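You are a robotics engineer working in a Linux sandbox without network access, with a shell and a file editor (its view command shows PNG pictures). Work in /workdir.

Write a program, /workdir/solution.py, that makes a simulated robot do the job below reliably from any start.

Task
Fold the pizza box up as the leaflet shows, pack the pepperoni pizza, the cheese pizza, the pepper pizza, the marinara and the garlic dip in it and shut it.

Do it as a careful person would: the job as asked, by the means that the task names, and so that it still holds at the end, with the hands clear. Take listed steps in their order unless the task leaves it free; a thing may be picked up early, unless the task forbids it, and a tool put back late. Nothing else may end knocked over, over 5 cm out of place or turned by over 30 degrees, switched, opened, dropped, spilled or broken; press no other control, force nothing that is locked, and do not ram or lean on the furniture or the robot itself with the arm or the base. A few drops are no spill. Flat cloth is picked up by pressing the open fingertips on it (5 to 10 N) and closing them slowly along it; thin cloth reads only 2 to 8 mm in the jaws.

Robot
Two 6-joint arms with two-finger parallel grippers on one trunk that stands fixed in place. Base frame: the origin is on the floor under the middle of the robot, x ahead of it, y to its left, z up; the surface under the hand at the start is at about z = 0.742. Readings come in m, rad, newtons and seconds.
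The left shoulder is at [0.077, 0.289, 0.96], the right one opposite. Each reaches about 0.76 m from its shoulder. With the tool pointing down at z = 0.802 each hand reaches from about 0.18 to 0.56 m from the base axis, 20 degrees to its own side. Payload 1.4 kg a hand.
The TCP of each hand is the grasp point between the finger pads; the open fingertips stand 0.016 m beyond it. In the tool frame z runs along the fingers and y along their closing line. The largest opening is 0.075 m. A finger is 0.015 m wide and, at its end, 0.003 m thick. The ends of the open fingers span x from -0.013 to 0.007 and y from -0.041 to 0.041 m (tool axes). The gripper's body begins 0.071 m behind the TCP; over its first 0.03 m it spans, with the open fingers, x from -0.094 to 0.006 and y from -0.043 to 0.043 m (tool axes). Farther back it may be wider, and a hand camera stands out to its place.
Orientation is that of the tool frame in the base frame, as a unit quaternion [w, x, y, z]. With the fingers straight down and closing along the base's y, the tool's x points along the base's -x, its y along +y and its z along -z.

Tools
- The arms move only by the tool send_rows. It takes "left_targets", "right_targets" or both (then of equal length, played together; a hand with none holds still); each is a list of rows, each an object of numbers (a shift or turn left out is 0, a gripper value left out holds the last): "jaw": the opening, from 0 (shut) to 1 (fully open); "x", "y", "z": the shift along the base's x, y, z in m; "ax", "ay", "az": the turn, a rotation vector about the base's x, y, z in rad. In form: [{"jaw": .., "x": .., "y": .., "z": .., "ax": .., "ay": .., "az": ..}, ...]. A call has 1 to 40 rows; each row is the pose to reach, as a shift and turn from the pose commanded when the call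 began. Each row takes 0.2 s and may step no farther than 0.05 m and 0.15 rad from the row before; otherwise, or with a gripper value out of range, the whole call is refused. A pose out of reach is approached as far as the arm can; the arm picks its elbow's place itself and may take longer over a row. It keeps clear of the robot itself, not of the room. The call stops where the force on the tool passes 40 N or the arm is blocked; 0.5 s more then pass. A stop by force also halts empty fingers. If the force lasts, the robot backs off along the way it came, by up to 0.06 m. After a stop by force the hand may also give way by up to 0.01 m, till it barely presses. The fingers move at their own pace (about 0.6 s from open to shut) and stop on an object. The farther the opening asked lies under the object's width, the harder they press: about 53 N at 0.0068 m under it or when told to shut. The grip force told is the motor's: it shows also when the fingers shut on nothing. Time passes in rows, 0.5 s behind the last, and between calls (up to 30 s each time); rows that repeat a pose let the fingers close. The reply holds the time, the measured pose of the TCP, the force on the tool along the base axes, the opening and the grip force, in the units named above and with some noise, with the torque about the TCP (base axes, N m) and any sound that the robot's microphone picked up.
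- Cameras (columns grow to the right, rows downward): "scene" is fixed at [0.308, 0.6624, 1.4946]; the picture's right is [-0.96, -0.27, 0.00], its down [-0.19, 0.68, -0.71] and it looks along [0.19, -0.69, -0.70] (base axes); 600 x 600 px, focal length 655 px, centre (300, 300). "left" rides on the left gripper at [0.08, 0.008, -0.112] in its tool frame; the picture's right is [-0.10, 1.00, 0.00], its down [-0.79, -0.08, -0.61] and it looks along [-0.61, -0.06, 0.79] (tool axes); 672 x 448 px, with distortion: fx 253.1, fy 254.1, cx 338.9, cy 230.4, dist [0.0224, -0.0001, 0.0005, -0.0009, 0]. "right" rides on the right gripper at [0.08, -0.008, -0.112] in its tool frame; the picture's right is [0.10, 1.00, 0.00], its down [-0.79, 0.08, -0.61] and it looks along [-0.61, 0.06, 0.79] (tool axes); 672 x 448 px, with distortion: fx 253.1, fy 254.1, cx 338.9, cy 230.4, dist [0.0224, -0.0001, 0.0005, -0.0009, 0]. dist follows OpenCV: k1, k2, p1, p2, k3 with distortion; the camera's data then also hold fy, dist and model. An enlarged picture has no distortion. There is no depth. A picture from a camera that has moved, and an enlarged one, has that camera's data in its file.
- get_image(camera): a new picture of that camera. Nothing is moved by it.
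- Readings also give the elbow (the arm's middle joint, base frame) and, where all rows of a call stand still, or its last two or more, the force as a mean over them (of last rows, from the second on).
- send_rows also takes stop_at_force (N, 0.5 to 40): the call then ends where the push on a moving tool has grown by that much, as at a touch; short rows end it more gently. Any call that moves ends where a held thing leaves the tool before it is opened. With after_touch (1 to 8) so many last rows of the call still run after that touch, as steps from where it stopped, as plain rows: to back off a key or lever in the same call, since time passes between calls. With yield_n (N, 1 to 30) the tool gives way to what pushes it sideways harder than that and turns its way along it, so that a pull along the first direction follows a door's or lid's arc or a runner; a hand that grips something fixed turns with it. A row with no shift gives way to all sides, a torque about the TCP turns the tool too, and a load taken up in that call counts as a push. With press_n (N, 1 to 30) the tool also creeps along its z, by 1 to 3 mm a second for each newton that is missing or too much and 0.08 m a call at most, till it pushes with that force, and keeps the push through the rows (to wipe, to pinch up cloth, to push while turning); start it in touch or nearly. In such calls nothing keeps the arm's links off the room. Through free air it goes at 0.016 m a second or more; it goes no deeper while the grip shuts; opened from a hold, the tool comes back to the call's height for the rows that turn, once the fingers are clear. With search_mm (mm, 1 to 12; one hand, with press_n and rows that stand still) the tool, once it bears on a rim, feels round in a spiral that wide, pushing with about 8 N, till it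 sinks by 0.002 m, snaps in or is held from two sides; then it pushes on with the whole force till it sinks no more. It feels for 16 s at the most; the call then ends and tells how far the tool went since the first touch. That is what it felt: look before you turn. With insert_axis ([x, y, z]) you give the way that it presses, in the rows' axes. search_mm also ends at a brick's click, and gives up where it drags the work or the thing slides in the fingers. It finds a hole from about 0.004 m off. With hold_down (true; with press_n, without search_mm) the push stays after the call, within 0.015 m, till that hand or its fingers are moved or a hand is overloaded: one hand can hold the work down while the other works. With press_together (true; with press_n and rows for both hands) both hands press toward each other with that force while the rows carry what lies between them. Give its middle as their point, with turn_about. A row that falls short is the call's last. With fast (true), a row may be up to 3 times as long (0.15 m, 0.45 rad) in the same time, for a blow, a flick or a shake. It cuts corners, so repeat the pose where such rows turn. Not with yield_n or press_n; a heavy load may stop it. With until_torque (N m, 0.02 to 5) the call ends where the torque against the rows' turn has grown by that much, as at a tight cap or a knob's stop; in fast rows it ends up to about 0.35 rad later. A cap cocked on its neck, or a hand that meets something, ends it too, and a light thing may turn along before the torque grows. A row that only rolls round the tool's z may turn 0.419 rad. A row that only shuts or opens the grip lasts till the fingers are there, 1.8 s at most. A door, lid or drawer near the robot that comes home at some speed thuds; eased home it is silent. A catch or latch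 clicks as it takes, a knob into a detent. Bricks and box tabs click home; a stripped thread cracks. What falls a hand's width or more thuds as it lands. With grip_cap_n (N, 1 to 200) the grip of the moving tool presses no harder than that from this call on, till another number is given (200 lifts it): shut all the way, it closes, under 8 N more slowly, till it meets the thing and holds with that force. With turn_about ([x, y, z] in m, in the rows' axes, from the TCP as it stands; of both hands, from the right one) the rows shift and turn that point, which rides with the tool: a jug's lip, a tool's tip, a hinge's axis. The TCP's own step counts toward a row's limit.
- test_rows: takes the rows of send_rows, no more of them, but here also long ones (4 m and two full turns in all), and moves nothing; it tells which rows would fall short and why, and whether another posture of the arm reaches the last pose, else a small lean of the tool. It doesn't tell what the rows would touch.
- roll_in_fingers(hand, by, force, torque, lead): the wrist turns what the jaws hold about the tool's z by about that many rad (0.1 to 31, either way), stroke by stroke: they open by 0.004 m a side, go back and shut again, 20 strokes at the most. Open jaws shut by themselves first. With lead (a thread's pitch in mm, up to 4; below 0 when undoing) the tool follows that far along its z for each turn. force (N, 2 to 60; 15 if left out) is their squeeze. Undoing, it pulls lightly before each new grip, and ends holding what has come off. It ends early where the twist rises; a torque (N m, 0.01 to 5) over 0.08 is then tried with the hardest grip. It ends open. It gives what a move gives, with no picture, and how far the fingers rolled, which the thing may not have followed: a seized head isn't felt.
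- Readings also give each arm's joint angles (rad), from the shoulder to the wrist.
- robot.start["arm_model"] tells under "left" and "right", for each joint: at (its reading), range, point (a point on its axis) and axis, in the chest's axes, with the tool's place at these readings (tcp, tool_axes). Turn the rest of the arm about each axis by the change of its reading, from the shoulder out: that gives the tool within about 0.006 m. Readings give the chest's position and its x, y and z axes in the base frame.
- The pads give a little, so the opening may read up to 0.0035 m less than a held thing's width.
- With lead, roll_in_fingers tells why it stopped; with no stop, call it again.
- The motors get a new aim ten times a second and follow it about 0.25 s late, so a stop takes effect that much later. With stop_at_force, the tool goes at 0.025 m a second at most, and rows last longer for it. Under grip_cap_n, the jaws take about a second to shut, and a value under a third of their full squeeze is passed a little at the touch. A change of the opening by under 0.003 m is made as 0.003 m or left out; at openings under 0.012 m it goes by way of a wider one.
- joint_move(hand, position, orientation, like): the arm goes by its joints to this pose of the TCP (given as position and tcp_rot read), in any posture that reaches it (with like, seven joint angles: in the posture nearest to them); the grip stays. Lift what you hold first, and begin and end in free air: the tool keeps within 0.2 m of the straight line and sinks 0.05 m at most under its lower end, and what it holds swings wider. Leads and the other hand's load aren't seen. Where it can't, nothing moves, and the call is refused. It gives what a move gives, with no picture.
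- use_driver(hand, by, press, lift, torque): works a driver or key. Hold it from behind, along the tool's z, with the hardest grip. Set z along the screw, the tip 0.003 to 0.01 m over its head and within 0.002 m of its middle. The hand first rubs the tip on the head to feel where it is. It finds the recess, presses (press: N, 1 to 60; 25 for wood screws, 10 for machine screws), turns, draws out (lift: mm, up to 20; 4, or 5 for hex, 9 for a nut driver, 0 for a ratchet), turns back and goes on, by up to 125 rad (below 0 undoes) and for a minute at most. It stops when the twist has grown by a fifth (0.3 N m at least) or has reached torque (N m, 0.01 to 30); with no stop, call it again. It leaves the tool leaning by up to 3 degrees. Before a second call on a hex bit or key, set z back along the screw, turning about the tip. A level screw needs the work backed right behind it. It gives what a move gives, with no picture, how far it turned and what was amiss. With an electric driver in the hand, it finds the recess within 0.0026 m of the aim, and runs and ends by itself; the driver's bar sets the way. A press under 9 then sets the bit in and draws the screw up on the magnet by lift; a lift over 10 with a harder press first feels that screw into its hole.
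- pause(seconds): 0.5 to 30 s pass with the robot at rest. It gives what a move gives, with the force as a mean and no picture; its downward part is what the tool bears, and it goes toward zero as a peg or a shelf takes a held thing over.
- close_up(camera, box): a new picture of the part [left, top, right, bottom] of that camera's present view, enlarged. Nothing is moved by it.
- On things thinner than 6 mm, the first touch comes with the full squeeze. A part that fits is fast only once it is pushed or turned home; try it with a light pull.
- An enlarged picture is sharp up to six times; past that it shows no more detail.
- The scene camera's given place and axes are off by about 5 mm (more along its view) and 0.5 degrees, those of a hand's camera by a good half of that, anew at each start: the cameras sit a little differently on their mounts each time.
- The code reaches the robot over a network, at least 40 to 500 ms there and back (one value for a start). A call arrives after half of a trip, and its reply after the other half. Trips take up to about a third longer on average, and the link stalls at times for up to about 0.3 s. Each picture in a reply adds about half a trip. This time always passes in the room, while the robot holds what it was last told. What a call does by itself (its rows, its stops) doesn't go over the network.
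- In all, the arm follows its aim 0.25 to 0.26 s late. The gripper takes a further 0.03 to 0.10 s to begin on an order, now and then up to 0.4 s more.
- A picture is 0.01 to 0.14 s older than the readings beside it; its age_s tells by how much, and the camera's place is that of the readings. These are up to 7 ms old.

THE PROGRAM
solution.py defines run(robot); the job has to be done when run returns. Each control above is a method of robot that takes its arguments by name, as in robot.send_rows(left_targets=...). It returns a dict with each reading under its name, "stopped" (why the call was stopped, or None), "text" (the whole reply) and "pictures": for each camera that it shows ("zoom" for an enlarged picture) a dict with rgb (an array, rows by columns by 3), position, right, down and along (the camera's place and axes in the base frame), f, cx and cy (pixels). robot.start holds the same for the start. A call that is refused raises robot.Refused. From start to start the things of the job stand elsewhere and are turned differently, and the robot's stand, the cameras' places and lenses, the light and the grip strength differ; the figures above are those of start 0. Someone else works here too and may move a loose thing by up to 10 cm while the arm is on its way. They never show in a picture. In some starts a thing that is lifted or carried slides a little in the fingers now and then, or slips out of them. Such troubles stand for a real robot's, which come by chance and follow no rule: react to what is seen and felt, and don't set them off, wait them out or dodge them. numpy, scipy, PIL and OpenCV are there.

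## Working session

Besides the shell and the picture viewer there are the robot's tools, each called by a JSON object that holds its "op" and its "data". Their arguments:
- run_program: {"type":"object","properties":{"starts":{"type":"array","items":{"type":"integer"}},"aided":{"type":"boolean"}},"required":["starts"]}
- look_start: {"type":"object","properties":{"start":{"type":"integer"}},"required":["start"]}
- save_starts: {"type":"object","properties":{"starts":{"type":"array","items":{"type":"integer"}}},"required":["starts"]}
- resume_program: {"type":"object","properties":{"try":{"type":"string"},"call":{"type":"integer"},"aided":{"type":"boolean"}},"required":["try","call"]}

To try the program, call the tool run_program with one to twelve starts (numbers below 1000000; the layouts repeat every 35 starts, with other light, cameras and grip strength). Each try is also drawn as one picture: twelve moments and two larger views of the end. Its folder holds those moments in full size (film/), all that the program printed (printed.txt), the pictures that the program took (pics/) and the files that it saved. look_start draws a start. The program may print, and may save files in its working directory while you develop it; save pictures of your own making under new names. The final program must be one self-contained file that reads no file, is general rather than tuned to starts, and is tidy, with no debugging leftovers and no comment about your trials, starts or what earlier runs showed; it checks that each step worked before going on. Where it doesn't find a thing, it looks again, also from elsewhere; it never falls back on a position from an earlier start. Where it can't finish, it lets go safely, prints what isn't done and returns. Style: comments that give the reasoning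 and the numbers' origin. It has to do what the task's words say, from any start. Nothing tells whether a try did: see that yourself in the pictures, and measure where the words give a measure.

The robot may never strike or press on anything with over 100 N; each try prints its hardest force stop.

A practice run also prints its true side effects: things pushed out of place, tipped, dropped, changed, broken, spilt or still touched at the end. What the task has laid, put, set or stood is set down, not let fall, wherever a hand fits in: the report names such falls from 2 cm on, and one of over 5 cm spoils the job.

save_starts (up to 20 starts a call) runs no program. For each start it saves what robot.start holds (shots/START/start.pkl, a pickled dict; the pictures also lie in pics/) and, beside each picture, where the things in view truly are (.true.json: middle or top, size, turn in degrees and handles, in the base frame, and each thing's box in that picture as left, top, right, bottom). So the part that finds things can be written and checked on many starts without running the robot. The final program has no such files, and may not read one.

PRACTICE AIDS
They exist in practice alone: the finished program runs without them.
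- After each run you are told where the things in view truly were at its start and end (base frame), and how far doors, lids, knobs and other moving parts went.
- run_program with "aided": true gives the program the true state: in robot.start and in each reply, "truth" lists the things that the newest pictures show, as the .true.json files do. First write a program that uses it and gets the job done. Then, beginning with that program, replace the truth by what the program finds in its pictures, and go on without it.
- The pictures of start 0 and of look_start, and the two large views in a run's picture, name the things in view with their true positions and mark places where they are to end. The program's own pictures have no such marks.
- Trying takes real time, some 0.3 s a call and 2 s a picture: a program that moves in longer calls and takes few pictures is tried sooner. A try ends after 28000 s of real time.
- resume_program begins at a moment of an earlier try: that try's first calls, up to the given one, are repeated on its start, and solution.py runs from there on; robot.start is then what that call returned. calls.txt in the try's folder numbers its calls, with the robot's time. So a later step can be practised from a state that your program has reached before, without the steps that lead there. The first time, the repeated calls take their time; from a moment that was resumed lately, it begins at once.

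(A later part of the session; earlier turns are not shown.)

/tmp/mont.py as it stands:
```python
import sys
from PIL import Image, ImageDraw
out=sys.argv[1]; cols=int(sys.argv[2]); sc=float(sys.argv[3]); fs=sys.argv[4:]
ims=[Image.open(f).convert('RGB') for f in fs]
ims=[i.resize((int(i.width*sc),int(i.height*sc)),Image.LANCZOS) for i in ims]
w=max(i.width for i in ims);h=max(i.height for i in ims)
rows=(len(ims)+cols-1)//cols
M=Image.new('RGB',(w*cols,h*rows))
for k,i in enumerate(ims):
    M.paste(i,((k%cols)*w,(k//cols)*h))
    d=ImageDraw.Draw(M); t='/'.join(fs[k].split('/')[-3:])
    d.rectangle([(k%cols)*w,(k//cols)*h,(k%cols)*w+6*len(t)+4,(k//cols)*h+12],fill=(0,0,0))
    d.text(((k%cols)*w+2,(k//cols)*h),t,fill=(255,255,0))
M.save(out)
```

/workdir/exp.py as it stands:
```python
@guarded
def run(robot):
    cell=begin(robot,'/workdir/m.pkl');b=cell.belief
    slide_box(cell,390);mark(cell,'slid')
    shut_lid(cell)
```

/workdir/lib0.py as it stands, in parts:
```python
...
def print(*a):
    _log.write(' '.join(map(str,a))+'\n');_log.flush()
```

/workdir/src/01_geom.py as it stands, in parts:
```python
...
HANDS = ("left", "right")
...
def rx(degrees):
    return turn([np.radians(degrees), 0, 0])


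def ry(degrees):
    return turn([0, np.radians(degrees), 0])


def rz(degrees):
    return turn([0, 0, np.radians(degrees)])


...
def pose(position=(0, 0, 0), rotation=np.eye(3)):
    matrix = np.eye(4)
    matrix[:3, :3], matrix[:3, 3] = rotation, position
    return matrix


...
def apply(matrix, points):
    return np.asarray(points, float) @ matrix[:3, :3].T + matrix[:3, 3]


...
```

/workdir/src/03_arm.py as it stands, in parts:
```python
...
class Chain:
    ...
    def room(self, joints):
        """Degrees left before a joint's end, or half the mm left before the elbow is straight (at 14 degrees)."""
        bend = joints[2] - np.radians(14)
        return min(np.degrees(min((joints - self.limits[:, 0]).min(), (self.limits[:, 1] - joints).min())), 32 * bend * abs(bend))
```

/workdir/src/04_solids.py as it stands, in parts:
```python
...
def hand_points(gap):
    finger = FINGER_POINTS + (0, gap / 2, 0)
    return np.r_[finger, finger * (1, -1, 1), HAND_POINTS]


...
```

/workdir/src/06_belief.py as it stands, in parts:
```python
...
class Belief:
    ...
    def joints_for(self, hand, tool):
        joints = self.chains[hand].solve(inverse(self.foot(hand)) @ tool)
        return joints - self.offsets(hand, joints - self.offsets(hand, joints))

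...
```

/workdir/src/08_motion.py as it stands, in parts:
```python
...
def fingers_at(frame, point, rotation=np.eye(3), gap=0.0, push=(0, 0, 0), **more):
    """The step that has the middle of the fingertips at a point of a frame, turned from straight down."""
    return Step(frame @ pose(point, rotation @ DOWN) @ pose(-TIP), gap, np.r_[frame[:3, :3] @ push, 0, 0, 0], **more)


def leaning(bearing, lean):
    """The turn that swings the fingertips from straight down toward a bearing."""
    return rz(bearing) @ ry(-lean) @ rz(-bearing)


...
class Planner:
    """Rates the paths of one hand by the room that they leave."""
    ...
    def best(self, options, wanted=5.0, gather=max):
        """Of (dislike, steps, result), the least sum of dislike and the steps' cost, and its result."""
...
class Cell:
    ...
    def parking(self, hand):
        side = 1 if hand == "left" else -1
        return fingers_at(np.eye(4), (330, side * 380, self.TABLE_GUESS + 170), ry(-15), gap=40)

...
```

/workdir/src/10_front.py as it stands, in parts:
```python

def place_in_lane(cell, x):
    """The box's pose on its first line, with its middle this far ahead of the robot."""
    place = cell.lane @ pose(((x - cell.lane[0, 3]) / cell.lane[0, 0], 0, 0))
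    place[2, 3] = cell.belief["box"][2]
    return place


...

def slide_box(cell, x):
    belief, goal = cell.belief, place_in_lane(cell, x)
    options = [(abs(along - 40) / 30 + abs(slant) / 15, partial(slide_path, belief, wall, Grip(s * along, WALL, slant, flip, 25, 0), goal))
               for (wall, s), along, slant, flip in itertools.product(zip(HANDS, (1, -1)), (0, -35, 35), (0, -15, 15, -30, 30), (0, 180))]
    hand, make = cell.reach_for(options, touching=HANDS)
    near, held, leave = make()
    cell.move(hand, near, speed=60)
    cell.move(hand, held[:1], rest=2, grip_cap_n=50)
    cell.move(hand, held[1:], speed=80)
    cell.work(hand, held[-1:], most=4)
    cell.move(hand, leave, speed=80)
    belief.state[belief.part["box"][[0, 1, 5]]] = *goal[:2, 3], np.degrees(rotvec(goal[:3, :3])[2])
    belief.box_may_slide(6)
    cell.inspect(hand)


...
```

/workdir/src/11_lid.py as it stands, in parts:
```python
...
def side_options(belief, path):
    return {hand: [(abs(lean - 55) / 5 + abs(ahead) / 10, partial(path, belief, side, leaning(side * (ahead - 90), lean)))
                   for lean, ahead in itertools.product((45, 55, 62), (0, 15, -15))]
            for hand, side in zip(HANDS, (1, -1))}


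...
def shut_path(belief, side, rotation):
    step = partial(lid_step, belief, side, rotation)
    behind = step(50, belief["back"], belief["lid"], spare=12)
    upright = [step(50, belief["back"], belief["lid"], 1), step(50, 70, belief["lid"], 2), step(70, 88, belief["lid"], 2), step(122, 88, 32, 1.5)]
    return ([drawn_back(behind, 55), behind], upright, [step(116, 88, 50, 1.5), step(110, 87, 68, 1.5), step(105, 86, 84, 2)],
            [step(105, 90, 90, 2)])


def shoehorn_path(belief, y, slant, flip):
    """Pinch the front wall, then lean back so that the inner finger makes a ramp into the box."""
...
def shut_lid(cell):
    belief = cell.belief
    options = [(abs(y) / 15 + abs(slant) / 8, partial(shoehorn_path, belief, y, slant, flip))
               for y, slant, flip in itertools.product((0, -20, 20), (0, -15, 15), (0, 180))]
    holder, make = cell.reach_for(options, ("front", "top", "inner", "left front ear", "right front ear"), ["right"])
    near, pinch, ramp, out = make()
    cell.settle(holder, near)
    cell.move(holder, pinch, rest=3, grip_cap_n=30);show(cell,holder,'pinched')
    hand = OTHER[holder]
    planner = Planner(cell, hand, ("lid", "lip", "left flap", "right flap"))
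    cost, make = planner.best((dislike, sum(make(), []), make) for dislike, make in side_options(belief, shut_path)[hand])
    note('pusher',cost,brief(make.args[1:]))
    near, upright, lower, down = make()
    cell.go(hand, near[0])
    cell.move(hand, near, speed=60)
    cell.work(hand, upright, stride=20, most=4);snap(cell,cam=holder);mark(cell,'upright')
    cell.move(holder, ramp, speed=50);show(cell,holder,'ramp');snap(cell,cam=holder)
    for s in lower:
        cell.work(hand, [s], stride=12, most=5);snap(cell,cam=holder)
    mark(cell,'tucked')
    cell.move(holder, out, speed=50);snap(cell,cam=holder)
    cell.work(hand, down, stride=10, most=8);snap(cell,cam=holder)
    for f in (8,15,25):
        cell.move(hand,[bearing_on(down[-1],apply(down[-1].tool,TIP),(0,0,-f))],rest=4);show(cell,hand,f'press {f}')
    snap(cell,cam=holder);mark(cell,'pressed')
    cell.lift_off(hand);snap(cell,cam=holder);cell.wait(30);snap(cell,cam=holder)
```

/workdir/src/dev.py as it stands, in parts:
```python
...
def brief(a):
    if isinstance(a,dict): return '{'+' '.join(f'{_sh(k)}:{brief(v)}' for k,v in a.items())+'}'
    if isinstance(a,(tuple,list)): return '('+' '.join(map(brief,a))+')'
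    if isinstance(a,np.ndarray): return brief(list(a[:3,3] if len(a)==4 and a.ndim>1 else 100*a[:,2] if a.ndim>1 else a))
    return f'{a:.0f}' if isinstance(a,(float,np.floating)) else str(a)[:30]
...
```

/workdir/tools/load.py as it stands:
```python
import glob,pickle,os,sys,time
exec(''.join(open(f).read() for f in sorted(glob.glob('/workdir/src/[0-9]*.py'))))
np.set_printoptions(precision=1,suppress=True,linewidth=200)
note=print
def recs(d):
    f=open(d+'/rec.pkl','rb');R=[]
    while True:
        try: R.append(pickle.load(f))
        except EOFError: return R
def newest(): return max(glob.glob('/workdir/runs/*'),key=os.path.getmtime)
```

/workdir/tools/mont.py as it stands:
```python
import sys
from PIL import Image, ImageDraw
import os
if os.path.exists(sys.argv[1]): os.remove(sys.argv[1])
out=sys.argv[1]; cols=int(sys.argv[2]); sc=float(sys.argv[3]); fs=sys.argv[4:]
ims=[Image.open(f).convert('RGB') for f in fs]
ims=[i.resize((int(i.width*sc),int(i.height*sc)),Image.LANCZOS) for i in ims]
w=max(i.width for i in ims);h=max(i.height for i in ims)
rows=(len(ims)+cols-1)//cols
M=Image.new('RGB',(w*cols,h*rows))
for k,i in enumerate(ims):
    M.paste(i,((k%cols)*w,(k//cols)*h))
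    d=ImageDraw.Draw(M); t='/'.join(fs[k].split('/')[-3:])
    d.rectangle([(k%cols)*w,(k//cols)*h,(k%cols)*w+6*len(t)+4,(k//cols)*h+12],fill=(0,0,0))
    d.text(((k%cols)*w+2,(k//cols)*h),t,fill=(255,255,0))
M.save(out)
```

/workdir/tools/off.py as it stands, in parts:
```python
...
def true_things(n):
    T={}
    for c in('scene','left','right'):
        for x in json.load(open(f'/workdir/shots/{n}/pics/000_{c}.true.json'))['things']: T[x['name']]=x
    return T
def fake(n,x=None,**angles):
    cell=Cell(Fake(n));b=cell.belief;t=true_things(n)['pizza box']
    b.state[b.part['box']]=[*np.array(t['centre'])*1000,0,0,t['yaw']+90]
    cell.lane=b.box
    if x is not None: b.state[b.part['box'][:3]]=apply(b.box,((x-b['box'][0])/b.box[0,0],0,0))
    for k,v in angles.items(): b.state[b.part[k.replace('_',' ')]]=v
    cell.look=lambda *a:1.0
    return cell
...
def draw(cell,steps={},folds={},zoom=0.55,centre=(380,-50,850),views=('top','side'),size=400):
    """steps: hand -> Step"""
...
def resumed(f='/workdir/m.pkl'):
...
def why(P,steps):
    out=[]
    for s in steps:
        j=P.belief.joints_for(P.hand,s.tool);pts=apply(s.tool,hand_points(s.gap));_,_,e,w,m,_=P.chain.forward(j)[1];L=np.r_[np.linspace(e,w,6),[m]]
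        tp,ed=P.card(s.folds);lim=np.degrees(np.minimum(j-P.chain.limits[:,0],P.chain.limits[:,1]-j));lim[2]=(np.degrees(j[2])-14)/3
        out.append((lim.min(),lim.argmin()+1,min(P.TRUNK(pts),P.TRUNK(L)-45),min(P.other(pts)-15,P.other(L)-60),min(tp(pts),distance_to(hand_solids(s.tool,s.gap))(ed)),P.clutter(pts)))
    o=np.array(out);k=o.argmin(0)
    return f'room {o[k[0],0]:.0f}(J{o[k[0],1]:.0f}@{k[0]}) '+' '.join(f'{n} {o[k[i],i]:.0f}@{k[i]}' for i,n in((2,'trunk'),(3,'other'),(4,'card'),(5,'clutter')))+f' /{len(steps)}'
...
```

```bash
cd /workdir && cat > /tmp/t.py <<'E'
exec(open('tools/off.py').read())
cell=resumed();b=cell.belief
slide_box(cell,390)
for y,sl,flip in itertools.product((0,-30),(0,15),(0,180)):
    parts=shoehorn_path(b,y,sl,flip)
    print(y,sl,flip,why(Planner(cell,'right',("front", "top", "inner", "left front ear", "right front ear"),[b.joints_for('left',cell.parking('left').tool)]),sum(parts,[])))
    P=Planner(cell,'left',("lid", "lip", "left flap", "right flap"),[b.joints_for('right',s.tool) for s in (parts[1][0],parts[2][1])])
    for d,m in side_options(b,shut_path)['left'][3:]:
        print('    ',brief(m.args[1:]),why(P,sum(m(),[])))
parts=shoehorn_path(b,0,0,0);m=side_options(b,shut_path)['left'][3][1]()
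cv2.imwrite('v/m.png',np.hstack([draw(cell,{'left':l,'right':r},zoom=.8,centre=(380,-100,850),views=('top','side','front')) for l,r in ((m[1][0],parts[1][0]),(m[1][-1],parts[1][0]),(m[2][-1],parts[2][1]._replace(folds={})))]))
E
python3 /tmp/t.py | cut -c1-130
```

```text
  > room 12(J3@4) trunk 45@6 other 151@6 card 7@1 clutter 41@1 /7 cost 1
chose left 1.2 slide_path (left (35 50 -15 0 25 0) (390 -157 737)) None
0 0 0 room 35(J3@0) trunk 22@4 other 281@5 card 10@3 clutter 70@4 /6
     (1 (-0 82 57)) room -17(J3@1) trunk 69@7 other -30@6 card 13@9 clutter 23@1 /10
     (1 (-21 79 57)) room -6(J3@1) trunk 51@9 other -48@6 card 13@9 clutter 19@1 /10
     (1 (21 79 57)) room -26(J4@0) trunk 58@1 other -25@7 card 7@9 clutter 18@1 /10
     (1 (-0 88 47)) room -15(J3@1) trunk 62@9 other -26@7 card 10@9 clutter 18@1 /10
     (1 (-23 85 47)) room 7(J3@1) trunk 51@8 other -44@6 card 10@9 clutter 16@1 /10
     (1 (23 85 47)) room -25(J3@0) trunk 58@1 other -26@7 card 2@9 clutter 15@1 /10
0 0 180 room -11(J6@5) trunk -17@5 other 317@5 card 10@3 clutter 60@1 /6
     (1 (-0 82 57)) room -17(J3@1) trunk 69@7 other 4@9 card 13@9 clutter 23@1 /10
     (1 (-21 79 57)) room -6(J3@1) trunk 51@9 other -10@8 card 13@9 clutter 19@1 /10
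     (1 (21 79 57)) room -26(J4@0) trunk 58@1 other 13@6 card 7@9 clutter 18@1 /10
     (1 (-0 88 47)) room -15(J3@1) trunk 62@9 other 6@9 card 10@9 clutter 18@1 /10
     (1 (-23 85 47)) room 7(J3@1) trunk 51@8 other -9@7 card 10@9 clutter 16@1 /10
     (1 (23 85 47)) room -25(J3@0) trunk 58@1 other 15@5 card 2@9 clutter 15@1 /10
0 15 0 room 38(J3@0) trunk -14@4 other 326@5 card 1@3 clutter 57@4 /6
     (1 (-0 82 57)) room -17(J3@1) trunk 69@7 other -15@7 card 13@9 clutter 23@1 /10
     (1 (-21 79 57)) room -6(J3@1) trunk 51@9 other -17@7 card 13@9 clutter 19@1 /10
     (1 (21 79 57)) room -26(J4@0) trunk 58@1 other -16@7 card 7@9 clutter 18@1 /10
     (1 (-0 88 47)) room -15(J3@1) trunk 62@9 other -13@7 card 10@9 clutter 18@1 /10
     (1 (-23 85 47)) room 7(J3@1) trunk 51@8 other -14@7 card 10@9 clutter 16@1 /10
     (1 (23 85 47)) room -25(J3@0) trunk 58@1 other -14@7 card 2@9 clutter 15@1 /10
0 15 180 room -5(J6@5) trunk -33@5 other 353@4 card 11@3 clutter 46@4 /6
     (1 (-0 82 57)) room -17(J3@1) trunk 69@7 other 14@7 card 13@9 clutter 23@1 /10
     (1 (-21 79 57)) room -6(J3@1) trunk 51@9 other 10@7 card 13@9 clutter 19@1 /10
     (1 (21 79 57)) room -26(J4@0) trunk 58@1 other 26@7 card 7@9 clutter 18@1 /10
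     (1 (-0 88 47)) room -15(J3@1) trunk 62@9 other 18@7 card 10@9 clutter 18@1 /10
     (1 (-23 85 47)) room 7(J3@1) trunk 51@8 other 14@6 card 10@9 clutter 16@1 /10
     (1 (23 85 47)) room -25(J3@0) trunk 58@1 other 29@6 card 2@9 clutter 15@1 /10
-30 0 0 room 36(J3@0) trunk 2@4 other 310@5 card 10@3 clutter 85@4 /6
     (1 (-0 82 57)) room -17(J3@1) trunk 69@7 other -21@7 card 13@9 clutter 23@1 /10
     (1 (-21 79 57)) room -6(J3@1) trunk 51@9 other -25@6 card 13@9 clutter 19@1 /10
     (1 (21 79 57)) room -26(J4@0) trunk 58@1 other -21@7 card 7@9 clutter 18@1 /10
     (1 (-0 88 47)) room -15(J3@1) trunk 62@9 other -21@7 card 10@9 clutter 18@1 /10
     (1 (-23 85 47)) room 7(J3@1) trunk 51@8 other -22@7 card 10@9 clutter 16@1 /10
     (1 (23 85 47)) room -25(J3@0) trunk 58@1 other -20@7 card 2@9 clutter 15@1 /10
-30 0 180 room -3(J6@5) trunk -23@5 other 345@5 card 10@3 clutter 30@4 /6
     (1 (-0 82 57)) room -17(J3@1) trunk 69@7 other 14@7 card 13@9 clutter 23@1 /10
     (1 (-21 79 57)) room -6(J3@1) trunk 51@9 other 3@7 card 13@9 clutter 19@1 /10
     (1 (21 79 57)) room -26(J4@0) trunk 58@1 other 20@7 card 7@9 clutter 18@1 /10
     (1 (-0 88 47)) room -15(J3@1) trunk 62@9 other 14@7 card 10@9 clutter 18@1 /10
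     (1 (-23 85 47)) room 7(J3@1) trunk 51@8 other 7@7 card 10@9 clutter 16@1 /10
     (1 (23 85 47)) room -25(J3@0) trunk 58@1 other 21@7 card 2@9 clutter 15@1 /10
-30 15 0 room 39(J3@0) trunk -23@5 other 356@5 card 1@3 clutter 57@4 /6
     (1 (-0 82 57)) room -17(J3@1) trunk 69@7 other -3@6 card 13@9 clutter 23@1 /10
     (1 (-21 79 57)) room -6(J3@1) trunk 51@9 other -4@6 card 13@9 clutter 19@1 /10
     (1 (21 79 57)) room -26(J4@0) trunk 58@1 other -2@6 card 7@9 clutter 18@1 /10
     (1 (-0 88 47)) room -15(J3@1) trunk 62@9 other -3@6 card 10@9 clutter 18@1 /10
     (1 (-23 85 47)) room 7(J3@1) trunk 51@8 other -4@6 card 10@9 clutter 16@1 /10
     (1 (23 85 47)) room -25(J3@0) trunk 58@1 other -2@6 card 2@9 clutter 15@1 /10
-30 15 180 room 4(J6@4) trunk -37@5 other 380@4 card 10@1 clutter 22@4 /6
     (1 (-0 82 57)) room -17(J3@1) trunk 69@7 other 29@6 card 13@9 clutter 23@1 /10
     (1 (-21 79 57)) room -6(J3@1) trunk 51@9 other 23@6 card 13@9 clutter 19@1 /10
     (1 (21 79 57)) room -26(J4@0) trunk 58@1 other 30@7 card 7@9 clutter 18@1 /10
     (1 (-0 88 47)) room -15(J3@1) trunk 62@9 other 29@6 card 10@9 clutter 18@1 /10
     (1 (-23 85 47)) room 7(J3@1) trunk 51@8 other 22@6 card 10@9 clutter 16@1 /10
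     (1 (23 85 47)) room -25(J3@0) trunk 58@1 other 31@6 card 2@9 clutter 15@1 /10
```

View /workdir/v/m.png

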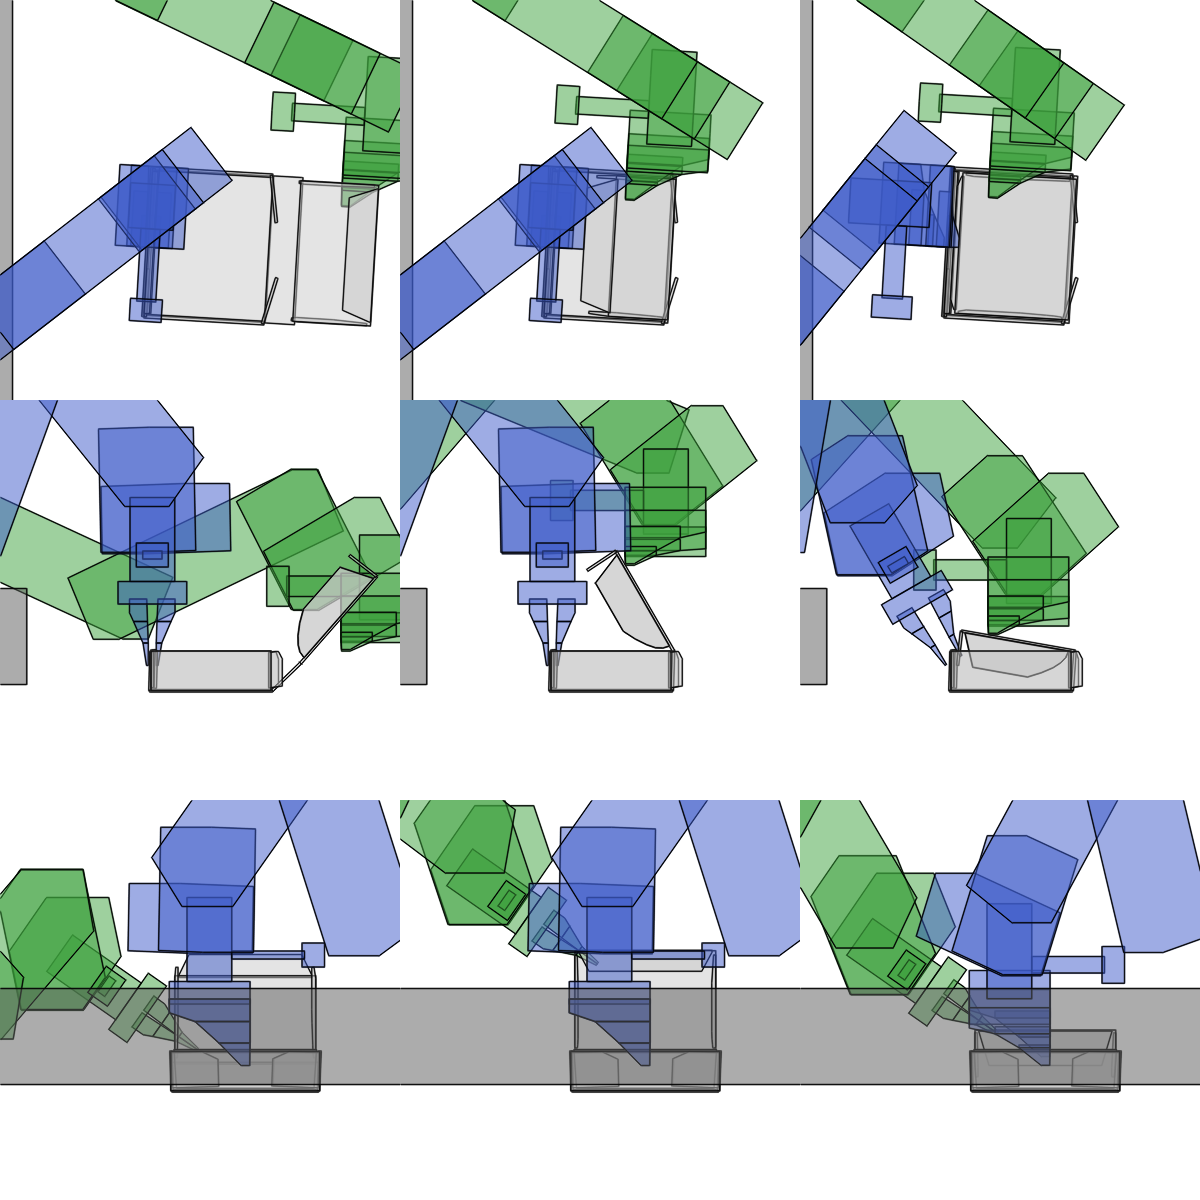

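```bash
cd /workdir && cat > /tmp/t.py <<'E'
exec(open('tools/off.py').read())
T=true_things(10)
for k,v in T.items():
    if 'box' not in k or 'inside' in k: print({a:b for a,b in v.items() if a not in('box',)})
for n in range(20):
    cell=fake(n);b=cell.belief;T=true_things(n);out=[]
    for name in('pepperoni pizza','cheese pizza','pepper pizza'):
        t=next((v for k,v in T.items() if k==name),None)
        if t is None: out.append('-');continue
        c=np.array(t['centre'])*1000;yaw=(t['yaw']+45)%90-45
        f=pose((c[0],c[1],c[2]-7),rz(yaw));best=[]
        for h,sl,sk,flip in itertools.product(HANDS,range(-60,61,10),(0,5,10,15,20,30),(0,180)):
            s=fingers_at(f,(0,0,0),ry(-sk)@rx(sl)@rz(90+flip),42)
            if apply(s.tool,hand_points(42))[hand_points(42)[:,2]<-10,2].min()<c[2]-3: continue
            if b.chains[h].room(b.joints_for(h,s.tool))>4: best.append((sk*4+abs(sl),h[0],sl,sk,flip))
        out.append(f'({c[0]:.0f},{c[1]:.0f},{yaw:.0f}) {min(best)[1:] if best else None}')
    print(n,b['box'][[0,1,5]].round(),*out)
E
python3 /tmp/t.py | cut -c1-230
```

```text
{'name': 'pepperoni pizza', 'centre': [0.582, 0.08, 0.753], 'size': [0.086, 0.042, 0.019], 'yaw': -96.0, 'tilt': 0, 'foot_top_z': [0.743, 0.762]}
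{'name': 'pizza box inside', 'top': [0.383, -0.158, 0.738], 'size': [0.156, 0.116], 'yaw': -94.0}
{'name': 'cheese pizza', 'centre': [0.509, 0.088, 0.753], 'size': [0.086, 0.042, 0.019], 'yaw': -94.0, 'tilt': 0, 'foot_top_z': [0.743, 0.762]}
{'name': 'pepper pizza', 'centre': [0.435, 0.096, 0.753], 'size': [0.086, 0.042, 0.019], 'yaw': -97.0, 'tilt': 0, 'foot_top_z': [0.743, 0.762]}
{'name': 'marinara', 'centre': [0.368, 0.144, 0.754], 'size': [0.045, 0.045, 0.021], 'yaw': -96.0, 'tilt': 0, 'foot_top_z': [0.743, 0.764]}
{'name': 'garlic dip', 'centre': [0.359, 0.065, 0.754], 'size': [0.045, 0.045, 0.021], 'yaw': -96.0, 'tilt': 0, 'foot_top_z': [0.743, 0.764]}
{'name': 'orange t-shirt', 'centre': [0.399, 0.347, 0.762], 'corners': [[0.533, 0.338, 0.765], [0.377, 0.465, 0.738], [0.25, 0.35, 0.743], [0.419, 0.219, 0.741]], 'top_z': 0.816, 'own_corners': [[0.416, 0.289, 0.741], [0.373, 0.32
{'name': 'wooden serving board', 'centre': [0.468, 0.093, 0.739], 'size': [0.17, 0.3, 0.008], 'yaw': -96.0, 'tilt': 0, 'foot_top_z': [0.735, 0.743]}
{'name': 'yo-yo', 'centre': [0.592, 0.209, 0.751], 'size': [0.054, 0.054, 0.032], 'yaw': -96.0, 'tilt': 0, 'foot_top_z': [0.735, 0.767]}
0 [ 313. -191.   -6.] (594,25,-3) ('l', -20, 10, 0) (521,30,-1) ('l', -10, 0, 0) (447,34,-4) ('l', 0, 0, 180)
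1 [ 388. -152.   -3.] (556,120,0) ('l', 0, 0, 0) (482,121,2) ('l', 0, 0, 0) (408,122,-1) ('l', 0, 0, 0)
2 [ 453. -175.    3.] (572,89,6) ('l', -10, 0, 0) (499,82,7) ('l', 0, 0, 180) (425,76,4) ('l', 0, 0, 180)
3 [ 332. -103.    1.] (594,150,-3) ('l', 0, 5, 0) (521,155,-1) ('l', 0, 0, 0) (447,160,-4) ('l', 0, 0, 0)
4 [ 402. -183.    3.] (569,97,5) ('l', -10, 0, 0) (495,91,7) ('l', 0, 0, 180) (421,86,4) ('l', 0, 0, 180)
5 [ 381. -106.   13.] (661,173,3) ('l', 0, 20, 0) (587,170,5) ('l', -10, 0, 0) (513,168,2) ('l', 0, 0, 0)
6 [ 375. -102.   -7.] (534,157,6) ('l', 0, 0, 0) (460,150,8) ('l', 0, 0, 0) (387,144,5) ('l', 0, 0, 0)
7 [ 356. -136.  -15.] (659,75,-3) ('l', 0, 30, 0) (586,80,-1) ('l', -10, 5, 0) (512,86,-4) ('l', 0, 0, 0)
8 [ 366. -204.  -10.] (534,52,-1) ('l', 0, 0, 0) (460,54,1) ('l', 0, 0, 180) (386,56,-2) ('l', 0, 0, 180)
9 [425. -95.  -7.] (621,171,6) ('l', -20, 5, 0) (547,163,8) ('l', 0, 0, 0) (474,156,5) ('l', 0, 0, 0)
10 [ 381. -158.   -4.] (582,80,-6) ('l', -10, 5, 0) (509,88,-4) ('l', 0, 0, 0) (435,96,-7) ('l', 0, 0, 0)
11 [408. -94.  -6.] (570,160,-1) ('l', 0, 0, 0) (496,162,1) ('l', 0, 0, 0) (422,164,-2) ('l', 0, 0, 0)
12 [350. -38.  -7.] (585,218,6) ('l', 0, 0, 0) (511,211,8) ('l', 0, 0, 0) (437,204,5) ('l', 0, 0, 0)
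13 [ 344. -100.  -10.] (632,144,-1) ('l', 0, 15, 0) (558,146,1) ('l', 0, 0, 0) (484,148,-2) ('l', 0, 0, 0)
14 [ 374. -145.   14.] (571,135,4) ('l', 0, 0, 0) (497,131,5) ('l', 0, 0, 0) (423,128,2) ('l', 0, 0, 0)
15 [ 465. -183.    3.] (610,110,7) ('l', -30, 0, 0) (537,102,9) ('l', -10, 0, 180) (463,94,6) ('l', 0, 0, 180)
16 [ 324. -105.   -3.] (617,126,1) ('l', -10, 10, 0) (543,126,3) ('l', 0, 0, 0) (469,126,0) ('l', 0, 0, 0)
17 [345. -76.   4.] (644,163,1) ('l', 0, 15, 0) (570,162,3) ('l', 0, 0, 0) (496,161,0) ('l', 0, 0, 0)
18 [ 407. -207.   -3.] (594,42,0) ('l', -30, 5, 0) (520,42,2) ('l', -20, 0, 0) (446,43,-1) ('l', 0, 0, 180)
19 [456. -32.   6.] (563,230,2) ('l', 0, 0, 0) (489,229,4) ('l', 0, 0, 0) (415,227,1) ('l', 0, 0, 0)
```

```bash
cd /workdir && cat > /tmp/t.py <<'E'
exec(open('tools/off.py').read())
for n in (0,5,7,13,16,17,18):
    cell=fake(n);b=cell.belief;T=true_things(n);out=[]
    t=T['pepperoni pizza']
    c=np.array(t['centre'])*1000;yaw=(t['yaw']+45)%90-45
    for ps in (0,15,25,35):
        f=pose((c[0],c[1],c[2]-7),rz(yaw));best=[]
        for h,sl,sk,flip,s_,off in itertools.product(['left'],range(-60,61,10),(0,5,10,15,20),(0,180),(1,-1),(0,15)):
            s=fingers_at(f,(0,off,0),rz(s_*ps)@ry(-sk)@rx(sl)@rz(90+flip),42)
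            if apply(s.tool,hand_points(42))[hand_points(42)[:,2]<-10,2].min()<c[2]-5: continue
            if b.chains[h].room(b.joints_for(h,s.tool))>3: best.append((sk*4+abs(sl)+off/5,sl,sk,flip,s_*ps,off))
        out.append(f'{min(best)[1:] if best else None}')
    print(n,f'({c[0]:.0f},{c[1]:.0f},{yaw:.0f})',*out)
E
python3 /tmp/t.py | cut -c1-230; python3 tools/mont.py v/m.png 2 0.9 shots/7/pics/000_left.png shots/5/pics/000_left.png shots/7/pics/000_scene.png shots/5/pics/000_scene.png
```

```text
0 (594,25,-3) (-10, 10, 0, 0, 15) (-40, 0, 180, 15, 0) (-40, 0, 180, 25, 0) (-30, 0, 180, 35, 0)
5 (661,173,3) (0, 20, 0, 0, 0) (-20, 10, 0, 15, 0) (-50, 0, 180, 25, 0) (-40, 0, 180, 35, 0)
7 (659,75,-3) (-40, 20, 180, 0, 0) (-20, 15, 0, 15, 15) (-50, 0, 180, 25, 0) (-50, 0, 180, 35, 0)
13 (632,144,-1) (0, 15, 0, 0, 0) (-30, 0, 0, 15, 0) (-40, 0, 180, 25, 0) (-30, 0, 180, 35, 0)
16 (617,126,1) (0, 10, 0, 0, 0) (-20, 0, 0, 15, 15) (-30, 0, 180, 25, 0) (-30, 0, 180, 35, 0)
17 (644,163,1) (0, 15, 0, 0, 0) (-20, 5, 0, 15, 0) (-40, 0, 180, 25, 0) (-40, 0, 180, 35, 0)
18 (594,42,0) (-20, 5, 0, 0, 0) (-40, 0, 180, 15, 0) (-30, 0, 180, 25, 0) (-30, 0, 180, 35, 0)
```

View /workdir/v/m.png

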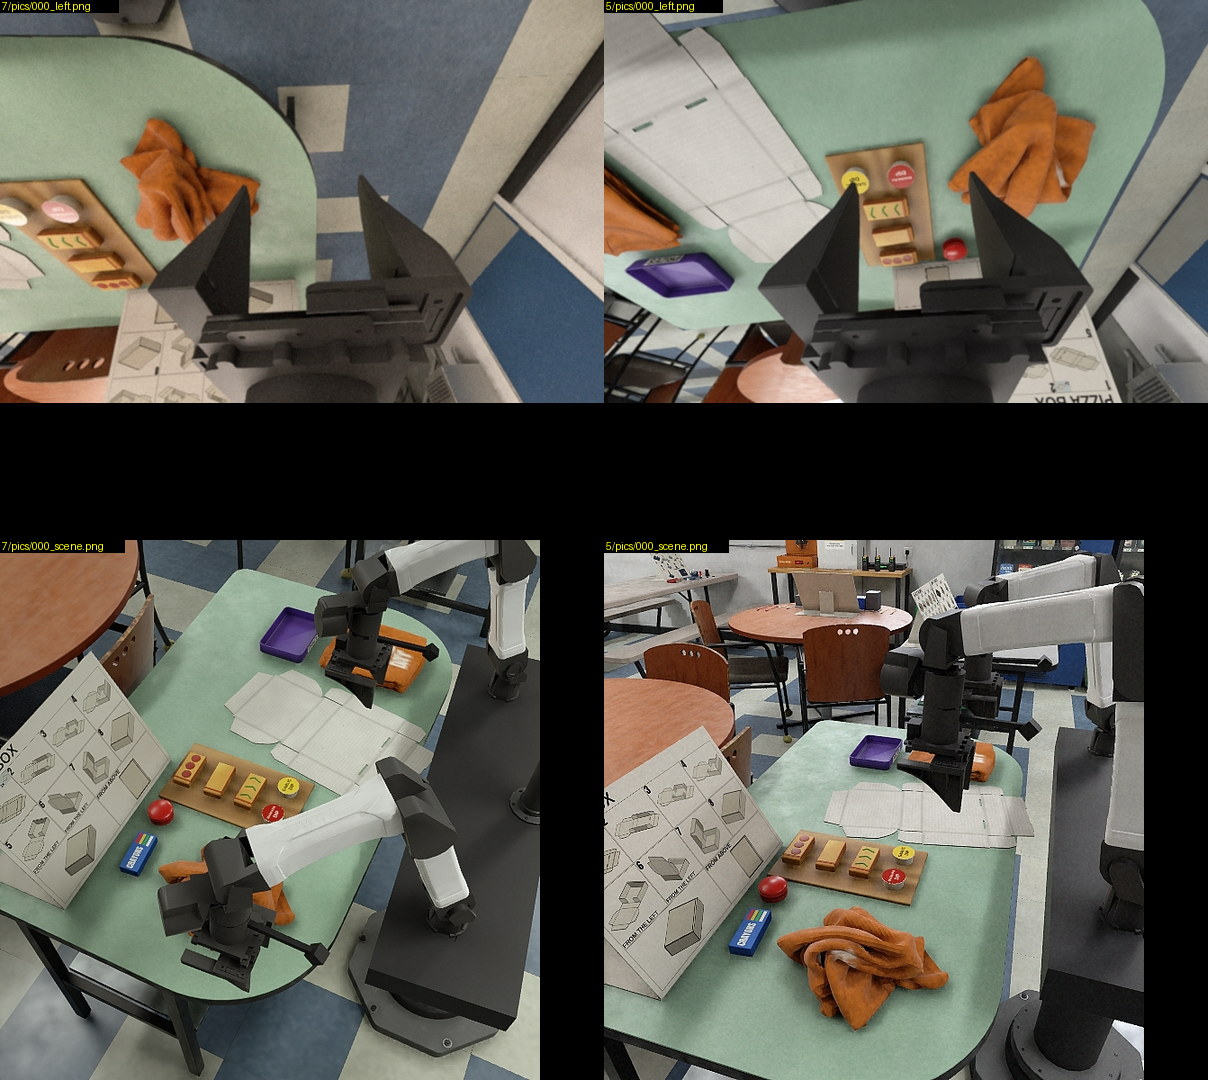

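```bash
cd /workdir
cat > /tmp/t.py <<'E'
exec(open('tools/off.py').read())
A=dict(left=89,right=89,left_front_ear=90,right_front_ear=90,left_back_ear=87,right_back_ear=87,front=89.5,top=82,inner=97,back=52,lid=14,lip=90,left_flap=92,right_flap=92)
cell=fake(10,**A);b=cell.belief
F=("front", "top", "inner", "left front ear", "right front ear");L=("lid", "lip", "left flap", "right flap")
def pair():
    res=[]
    for y,sl,flip in itertools.product((0,-30),(0,15),(0,180)):
        parts=shoehorn_path(b,y,sl,flip)
        c,_=Planner(cell,'right',F,[b.joints_for('left',cell.parking('left').tool)]).best([(abs(y)/30+sl/10,sum(parts,[]),1)])
        if c>100: continue
        P=[Planner(cell,'left',L,[b.joints_for('right',s.tool)]) for s in (parts[1][0],parts[2][1])]
        for lean,ahead in itertools.product((55,62),(-20,0,15)):
            p=shut_path(b,1,leaning(ahead-90,lean))
            c1=P[0].best([(0,p[0]+p[1],1)])[0]
            if c1<100: res.append((round(c+c1+P[1].best([(0,p[2]+p[3],1)])[0]),y,sl,flip,lean,ahead))
    return min(res) if res else None
for y in(-200,-120,-30):
  for x in (350,390,430):
    out=[]
    for yaw in(0,20,35,50):
        b.state[b.part['box'][[0,1,5]]]=x,y,0;cell.lane=b.box;b.state[b.part['box'][5]]=yaw
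        try: out.append(pair())
        except OverflowError: out.append('inf')
    print(y,x,*out)
E
time python3 /tmp/t.py | cut -c1-230
```

```text
-200 350 None (31, -30, 15, 180, 55, -20) (5, -30, 0, 180, 55, -20) (8, -30, 0, 180, 55, -20)
-200 390 None (2, -30, 0, 180, 55, 0) (1, -30, 0, 180, 55, -20) (0, 0, 0, 180, 55, -20)
-200 430 None (0, 0, 0, 180, 55, 0) (0, 0, 0, 180, 55, -20) (0, 0, 0, 180, 55, -20)
-120 350 (40, 0, 15, 0, 62, 0) None (6, -30, 0, 180, 55, -20) (8, -30, 0, 180, 55, -20)
-120 390 (42, 0, 15, 0, 62, 0) (3, -30, 0, 180, 55, -20) (1, -30, 0, 180, 55, -20) (0, 0, 0, 180, 55, -20)
-120 430 (12, -30, 0, 180, 62, 15) (0, 0, 0, 180, 55, 0) (0, 0, 0, 180, 55, -20) (0, 0, 0, 180, 55, -20)
-30 350 (35, -30, 15, 0, 55, 0) (37, -30, 15, 0, 55, -20) (6, -30, 0, 180, 55, -20) (103, -30, 0, 180, 55, -20)
-30 390 (35, -30, 15, 0, 62, 0) (2, -30, 0, 180, 55, 0) (0, 0, 0, 180, 55, -20) (0, 0, 0, 180, 55, -20)
-30 430 (36, -30, 15, 0, 55, 15) (0, 0, 0, 180, 55, 0) (0, 0, 0, 180, 55, -20) (0, 0, 0, 180, 55, -20)
real	0m9.607s
user	0m9.725s
sys	0m0.052s
```

```bash
cd /workdir && python3 - <<'E'
s=open('src/10_front.py').read()
s=s.replace('''def place_in_lane(cell, x):
    """The box's pose on its first line, with its middle this far ahead of the robot."""
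    place = cell.lane @ pose(((x - cell.lane[0, 3]) / cell.lane[0, 0], 0, 0))
    place[2, 3] = cell.belief["box"][2]
    return place
''','''def place_in_lane(cell, x, yaw=None, left=0):
    """A pose of the box on its first line or to the left of it, with its middle this far ahead of the robot."""
    place = cell.lane @ pose(((x - cell.lane[0, 3]) / cell.lane[0, 0], left, 0))
    return pose((*place[:2, 3], cell.belief["box"][2]), place[:3, :3] if yaw is None else rz(yaw))
''').replace('''def slide_box(cell, x):
    belief, goal = cell.belief, place_in_lane(cell, x)''','''def slide_box(cell, *place):
    belief, goal = cell.belief, place_in_lane(cell, *place)''')
open('src/10_front.py','w').write(s)
s=open('src/11_lid.py').read()
s=s.replace("(0, 15, -15))]\n            for hand","(0, 15, -20))]\n            for hand").replace("(0, -20, 20), (0, -15, 15), (0, 180))]","(-20,), (0,), (180,))]")
open('src/11_lid.py','w').write(s)
E
sed -i 's/slide_box(cell,390)/slide_box(cell,410,33)/' exp.py; ./dry; ./mk
```

```text
  > room 16(J3@6) trunk 48@3 other 146@6 card 7@1 clutter 36@5 /7 cost 1
chose left 1.2 slide_path (left (35 50 -15 0 25 0) (410 -158 737)) None
  > room 34(J3@0) trunk 30@5 other 389@0 card 10@3 clutter 22@4 /6 cost 1
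chose right 1.3 shoehorn_path (-20 0 180) None
pusher 1.2975290538801005 (1 (-0 82 57))
```

{"op": "resume_program", "data": {"try": "064_start10", "call": 479, "aided": true}}

```text
start 10: the program ran to its end; ended at 1640 s after 79 calls; force stops 0; side effects: pz box lid is still touched; picture: runs/065_start10/film.png
truly, at the start (base frame, m): pizza box middle [0.381, -0.158, 0.737], turned -94.0 degrees; pepperoni pizza middle [0.582, 0.08, 0.753], turned -96.0 degrees; pizza box inside top [0.383, -0.158, 0.738], turned -94.0 degrees; cheese pizza middle [0.509, 0.088, 0.753], turned -94.0 degrees; pepper pizza middle [0.435, 0.096, 0.753], turned -97.0 degrees; marinara middle [0.368, 0.144, 0.754], turned -96.0 degrees; garlic dip middle [0.359, 0.065, 0.754], turned -96.0 degrees; orange t-shirt middle [0.399, 0.347, 0.762], its own corners (two of the hem, then the upper outer ends) [[0.416, 0.289, 0.741], [0.373, 0.32, 0.737], [0.434, 0.352, 0.736], [0.254, 0.362, 0.742]], the middle of its top edge [0.366, 0.391, 0.737], 20% lying open; pizza box left front ear middle [0.286, -0.036, 0.737], turned to -0.0 degrees (shut 90.0, open 0.0); pizza box wall top middle [0.252, -0.15, 0.737], turned to -0.0 degrees (shut 90.0, open 0.0); pizza box front wall middle [0.28, -0.152, 0.737], turned to -0.0 degrees (shut 90.0, open 0.0); pizza box inner wall middle [0.225, -0.148, 0.737], turned to 0.0 degrees (shut 90.0, open 0.0); wooden serving board middle [0.468, 0.093, 0.739], turned -96.0 degrees; pizza box left side middle [0.388, -0.042, 0.737], turned to 0.0 degrees (shut 90.0, open 0.0); pizza box right front ear middle [0.271, -0.268, 0.737], turned to -0.0 degrees (shut 90.0, open 0.0); yo-yo middle [0.592, 0.209, 0.751],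 turned -96.0 degrees
truly, at the end (base frame, m): pizza box middle [0.396, -0.161, 0.737], turned -51.0 degrees; pepperoni pizza middle [0.582, 0.08, 0.753], turned -96.0 degrees; pizza box inside top [0.397, -0.16, 0.738], turned -51.0 degrees; cheese pizza middle [0.509, 0.088, 0.753], turned -94.0 degrees; marinara middle [0.368, 0.144, 0.754], turned -96.0 degrees; garlic dip middle [0.359, 0.065, 0.754], turned -96.0 degrees; pizza box inner wall middle [0.332, -0.213, 0.785], turned to 80.2 degrees (shut 90.0, open 0.0); pizza box lid flap middle [0.36, -0.19, 0.849], turned to 90.6 degrees (shut 90.0, open 0.0); pizza box left lid wing middle [0.349, -0.087, 0.812], turned to 92.1 degrees (shut 90.0, open 0.0); pizza box wall top middle [0.313, -0.228, 0.779], turned to 40.4 degrees (shut 90.0, open 0.0); pizza box front wall middle [0.325, -0.219, 0.756], turned to 52.1 degrees (shut 90.0, open 0.0); pizza box lid middle [0.414, -0.146, 0.826], turned to 63.2 degrees (shut 90.0, open 0.0); pizza box left side middle [0.338, -0.09, 0.761], turned to 89.6 degrees (shut 90.0, open 0.0); pizza box left front ear middle [0.298, -0.16, 0.762], turned to 87.1 degrees (shut 90.0, open 0.0); pizza box right lid wing middle [0.459, -0.221, 0.812], turned to 91.6 degrees (shut 90.0, open 0.0); pizza box left back ear middle [0.412, -0.065, 0.761], turned to 89.1 degrees (shut 90.0, open 0.0)
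truly, parts that move: pizza box left front ear turns from 90 (shut) to 0 (open) degrees: -0 at the start, -0 to 89.8 on the way, 87.1 at the end; pizza box wall top turns from 90 (shut) to 0 (open) degrees: -0 at the start, -0 to 82.1 on the way, 40.4 at the end; pizza box front wall turns from 90 (shut) to 0 (open) degrees: -0 at the start, -0 to 90.3 on the way, 52.1 at the end; pizza box inner wall turns from 90 (shut) to 0 (open) degrees: 0 at the start, 0 to 110.2 on the way, 80.2 at the end; pizza box left side turns from 90 (shut) to 0 (open) degrees: 0 at the start, 0 to 89.7 on the way, 89.6 at the end; pizza box right front ear turns from 90 (shut) to 0 (open) degrees: -0 at the start, -0 to 90 on the way, 89.9 at the end; pizza box left back ear turns from 90 (shut) to 0 (open) degrees: 81.7 at the start, 81.3 to 90 on the way, 89.1 at the end; pizza box right back ear turns from 90 (shut) to 0 (open) degrees: 75.9 at the start, 75.7 to 84 on the way, 83.9 at the end
```

```bash
cd /workdir && ./last 3 0.62 'snap_*'
```

```text
runs/065_start10
chose left 1.2 slide_path (left (35 50 -15 0 25 0) (410 -158 737)) None
  look 481_left q=0.71/0.84back,lid,rbe E top=83(72) inner=97(107) lbe=81(84) T back=39 front=90 inner=107 L=89 lbe=84 lf=92 lfe=90 lid=12 top=72 box=(347 -151 737 y-4 t0)
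#485 work [0. 0. 0.] l tip [43.3 93.1 25.7] err [ 0.6 -1.3  0.4] rot [-0.1  0.  -0.2] F [-0.7  0.  -1.5] gap 2.1/53 T lid=11 box=(411 -161 737 y33 t0)
  look 488_left q=0.88 E dbox=[ 1.6  3.7  0.2 -0.1] T lip=91 rf=92 rfe=90
MARK slid call 489 t 1535.00
chose right 1.3 shoehorn_path (-20 0 180) None
  look 492_right q=0.87 E top=83(72) inner=97(107) dbox=[-2.6  1.9  0.3 -0.2] T R=88 rbe=84
#499 pinched r tip [-73.9 -21.6  27.9] err [-0.5 -1.6 -3.6] rot [-0.4  0.4 -0. ] F [ 0.6 -0.9  2. ] gap 8.9/22 T back=38 inner=108 box=(409 -162 737 y33 t0)
pusher 1.46 (1 (-0 88 47))
#504 work [-0.2  0.6  1. ] l tip [161.9  60.4  53.1] err [-3.2  0.4 -1.3] rot [-0.2  0.3 -0.3] F [-0.1  0.5 -0.1] gap 0.0/40 T back=39 box=(410 -162 737 y33 t0)
#508 work [-0.9  0.   0.8] l tip [110.6  60.3  93.6] err [-1.6  0.3 -0.6] rot [-0.3  0.3 -0.4] F [ 2.2 -0.4 -0.7] gap 0.0/41 T back=67 lbe=88 lid=16
#511 work [-0.6 -0.6  0.3] l tip [ 74.7  59.3 119.9] err [ 0.8 -0.7  0.2] rot [-0.2  0.1  0.3] F [ 2.3  0.1 -1.2] gap 0.0/41 T lbe=89 lid=18 box=(409 -162 737 y33 t0)
#515 work [-0.9  0.4  0.3] l tip [ 26.2  59.5 159. ] err [ 2.7 -0.5  0.3] rot [-0.2 -0.2  0.6] F [ 1.3  0.2 -0.5] gap 0.0/41 T lid=26
  snap 516 
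MARK upright call 517 t 1574.90
#518 ramp r tip [-71.7 -19.6  37.1] err [ 0.3  0.4 -0.8] rot [-0.2  0.4  0. ] F [ 1.7  0.2 -1.4] gap 18.7/2 T front=88 inner=102 lfe=89 lid=23 R=89 top=49 box=(406 -156 740 y39 t2)
  snap 519 
#523 work [-0.7 -0.6 -1.3] l tip [ -4.8  62.1 129.8] err [-1.3  2.1 -2.2] rot [0.5 0.1 0.1] F [1.  0.7 2. ] gap 0.0/41 T front=87 lid=43 box=(404 -155 740 y40 t2)
  snap 524 T lid=44
#527 work [-0.2 -0.4 -1.3] l tip [-19.3  60.1 101.1] err [-1.1  0.1  0.1] rot [-0.   0.3 -0.4] F [0.4 0.2 1.1] gap 0.0/40 T inner=101 lid=61 box=(404 -156 737 y39 t0)
  snap 528 
#535 work [ 0.2 -2.6 -6.3] l tip [-19.4  52.9  85.3] err [ 3.3 -7.1 13.4] rot [-2.9 -0.1  0.7] F [-0.2  1.3  6.2] gap 0.0/41 T lid=67 lip=97
  snap 536 
MARK tucked call 537 t 1591.80
  snap 539 T front=83 inner=88 lbe=90 lid=74 lip=103 top=46 box=(400 -159 737 y38 t0)
#548 work [-2.   3.3  0.1] l tip [-28.   61.9  48.6] err [ 0.5  1.9 -4.4] rot [0.8 0.3 0.1] F [0.3 0.5 1.2] gap 0.0/41 T front=87 inner=103 lid=92 lip=119 top=49 box=(398 -159 737 y38 t0)
  snap 549 
#550 press 8 l tip [-28.2  63.3  45. ] err [ 0.3  3.3 -7.9] rot [1.5 0.1 0.3] F [ 1.6 -0.4  6. ] gap 0.0/40 T front=88 inner=107 lfe=90 lid=93 lip=110 top=53
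#551 press 15 l tip [-29.2  66.   39.1] err [ -0.7   6.  -13.9] rot [ 2.7 -0.2  0.1] F [-0.3  2.1 14.6] gap 0.0/41 T front=89 inner=110 L=90 lid=94 lip=103 top=54
#552 press 25 l tip [-29.5  68.   36.9] err [ -1.   8. -16.] rot [ 3.  -0.1  0.1] F [-0.2  0.9 16.9] gap 0.0/40 T lip=104
  snap 553 
MARK pressed call 554 t 1607.00
  snap 556 T front=52 inner=80 lfe=87 lid=63 lip=91 top=40 box=(396 -161 737 y39 t0)
  snap 558 
0
```

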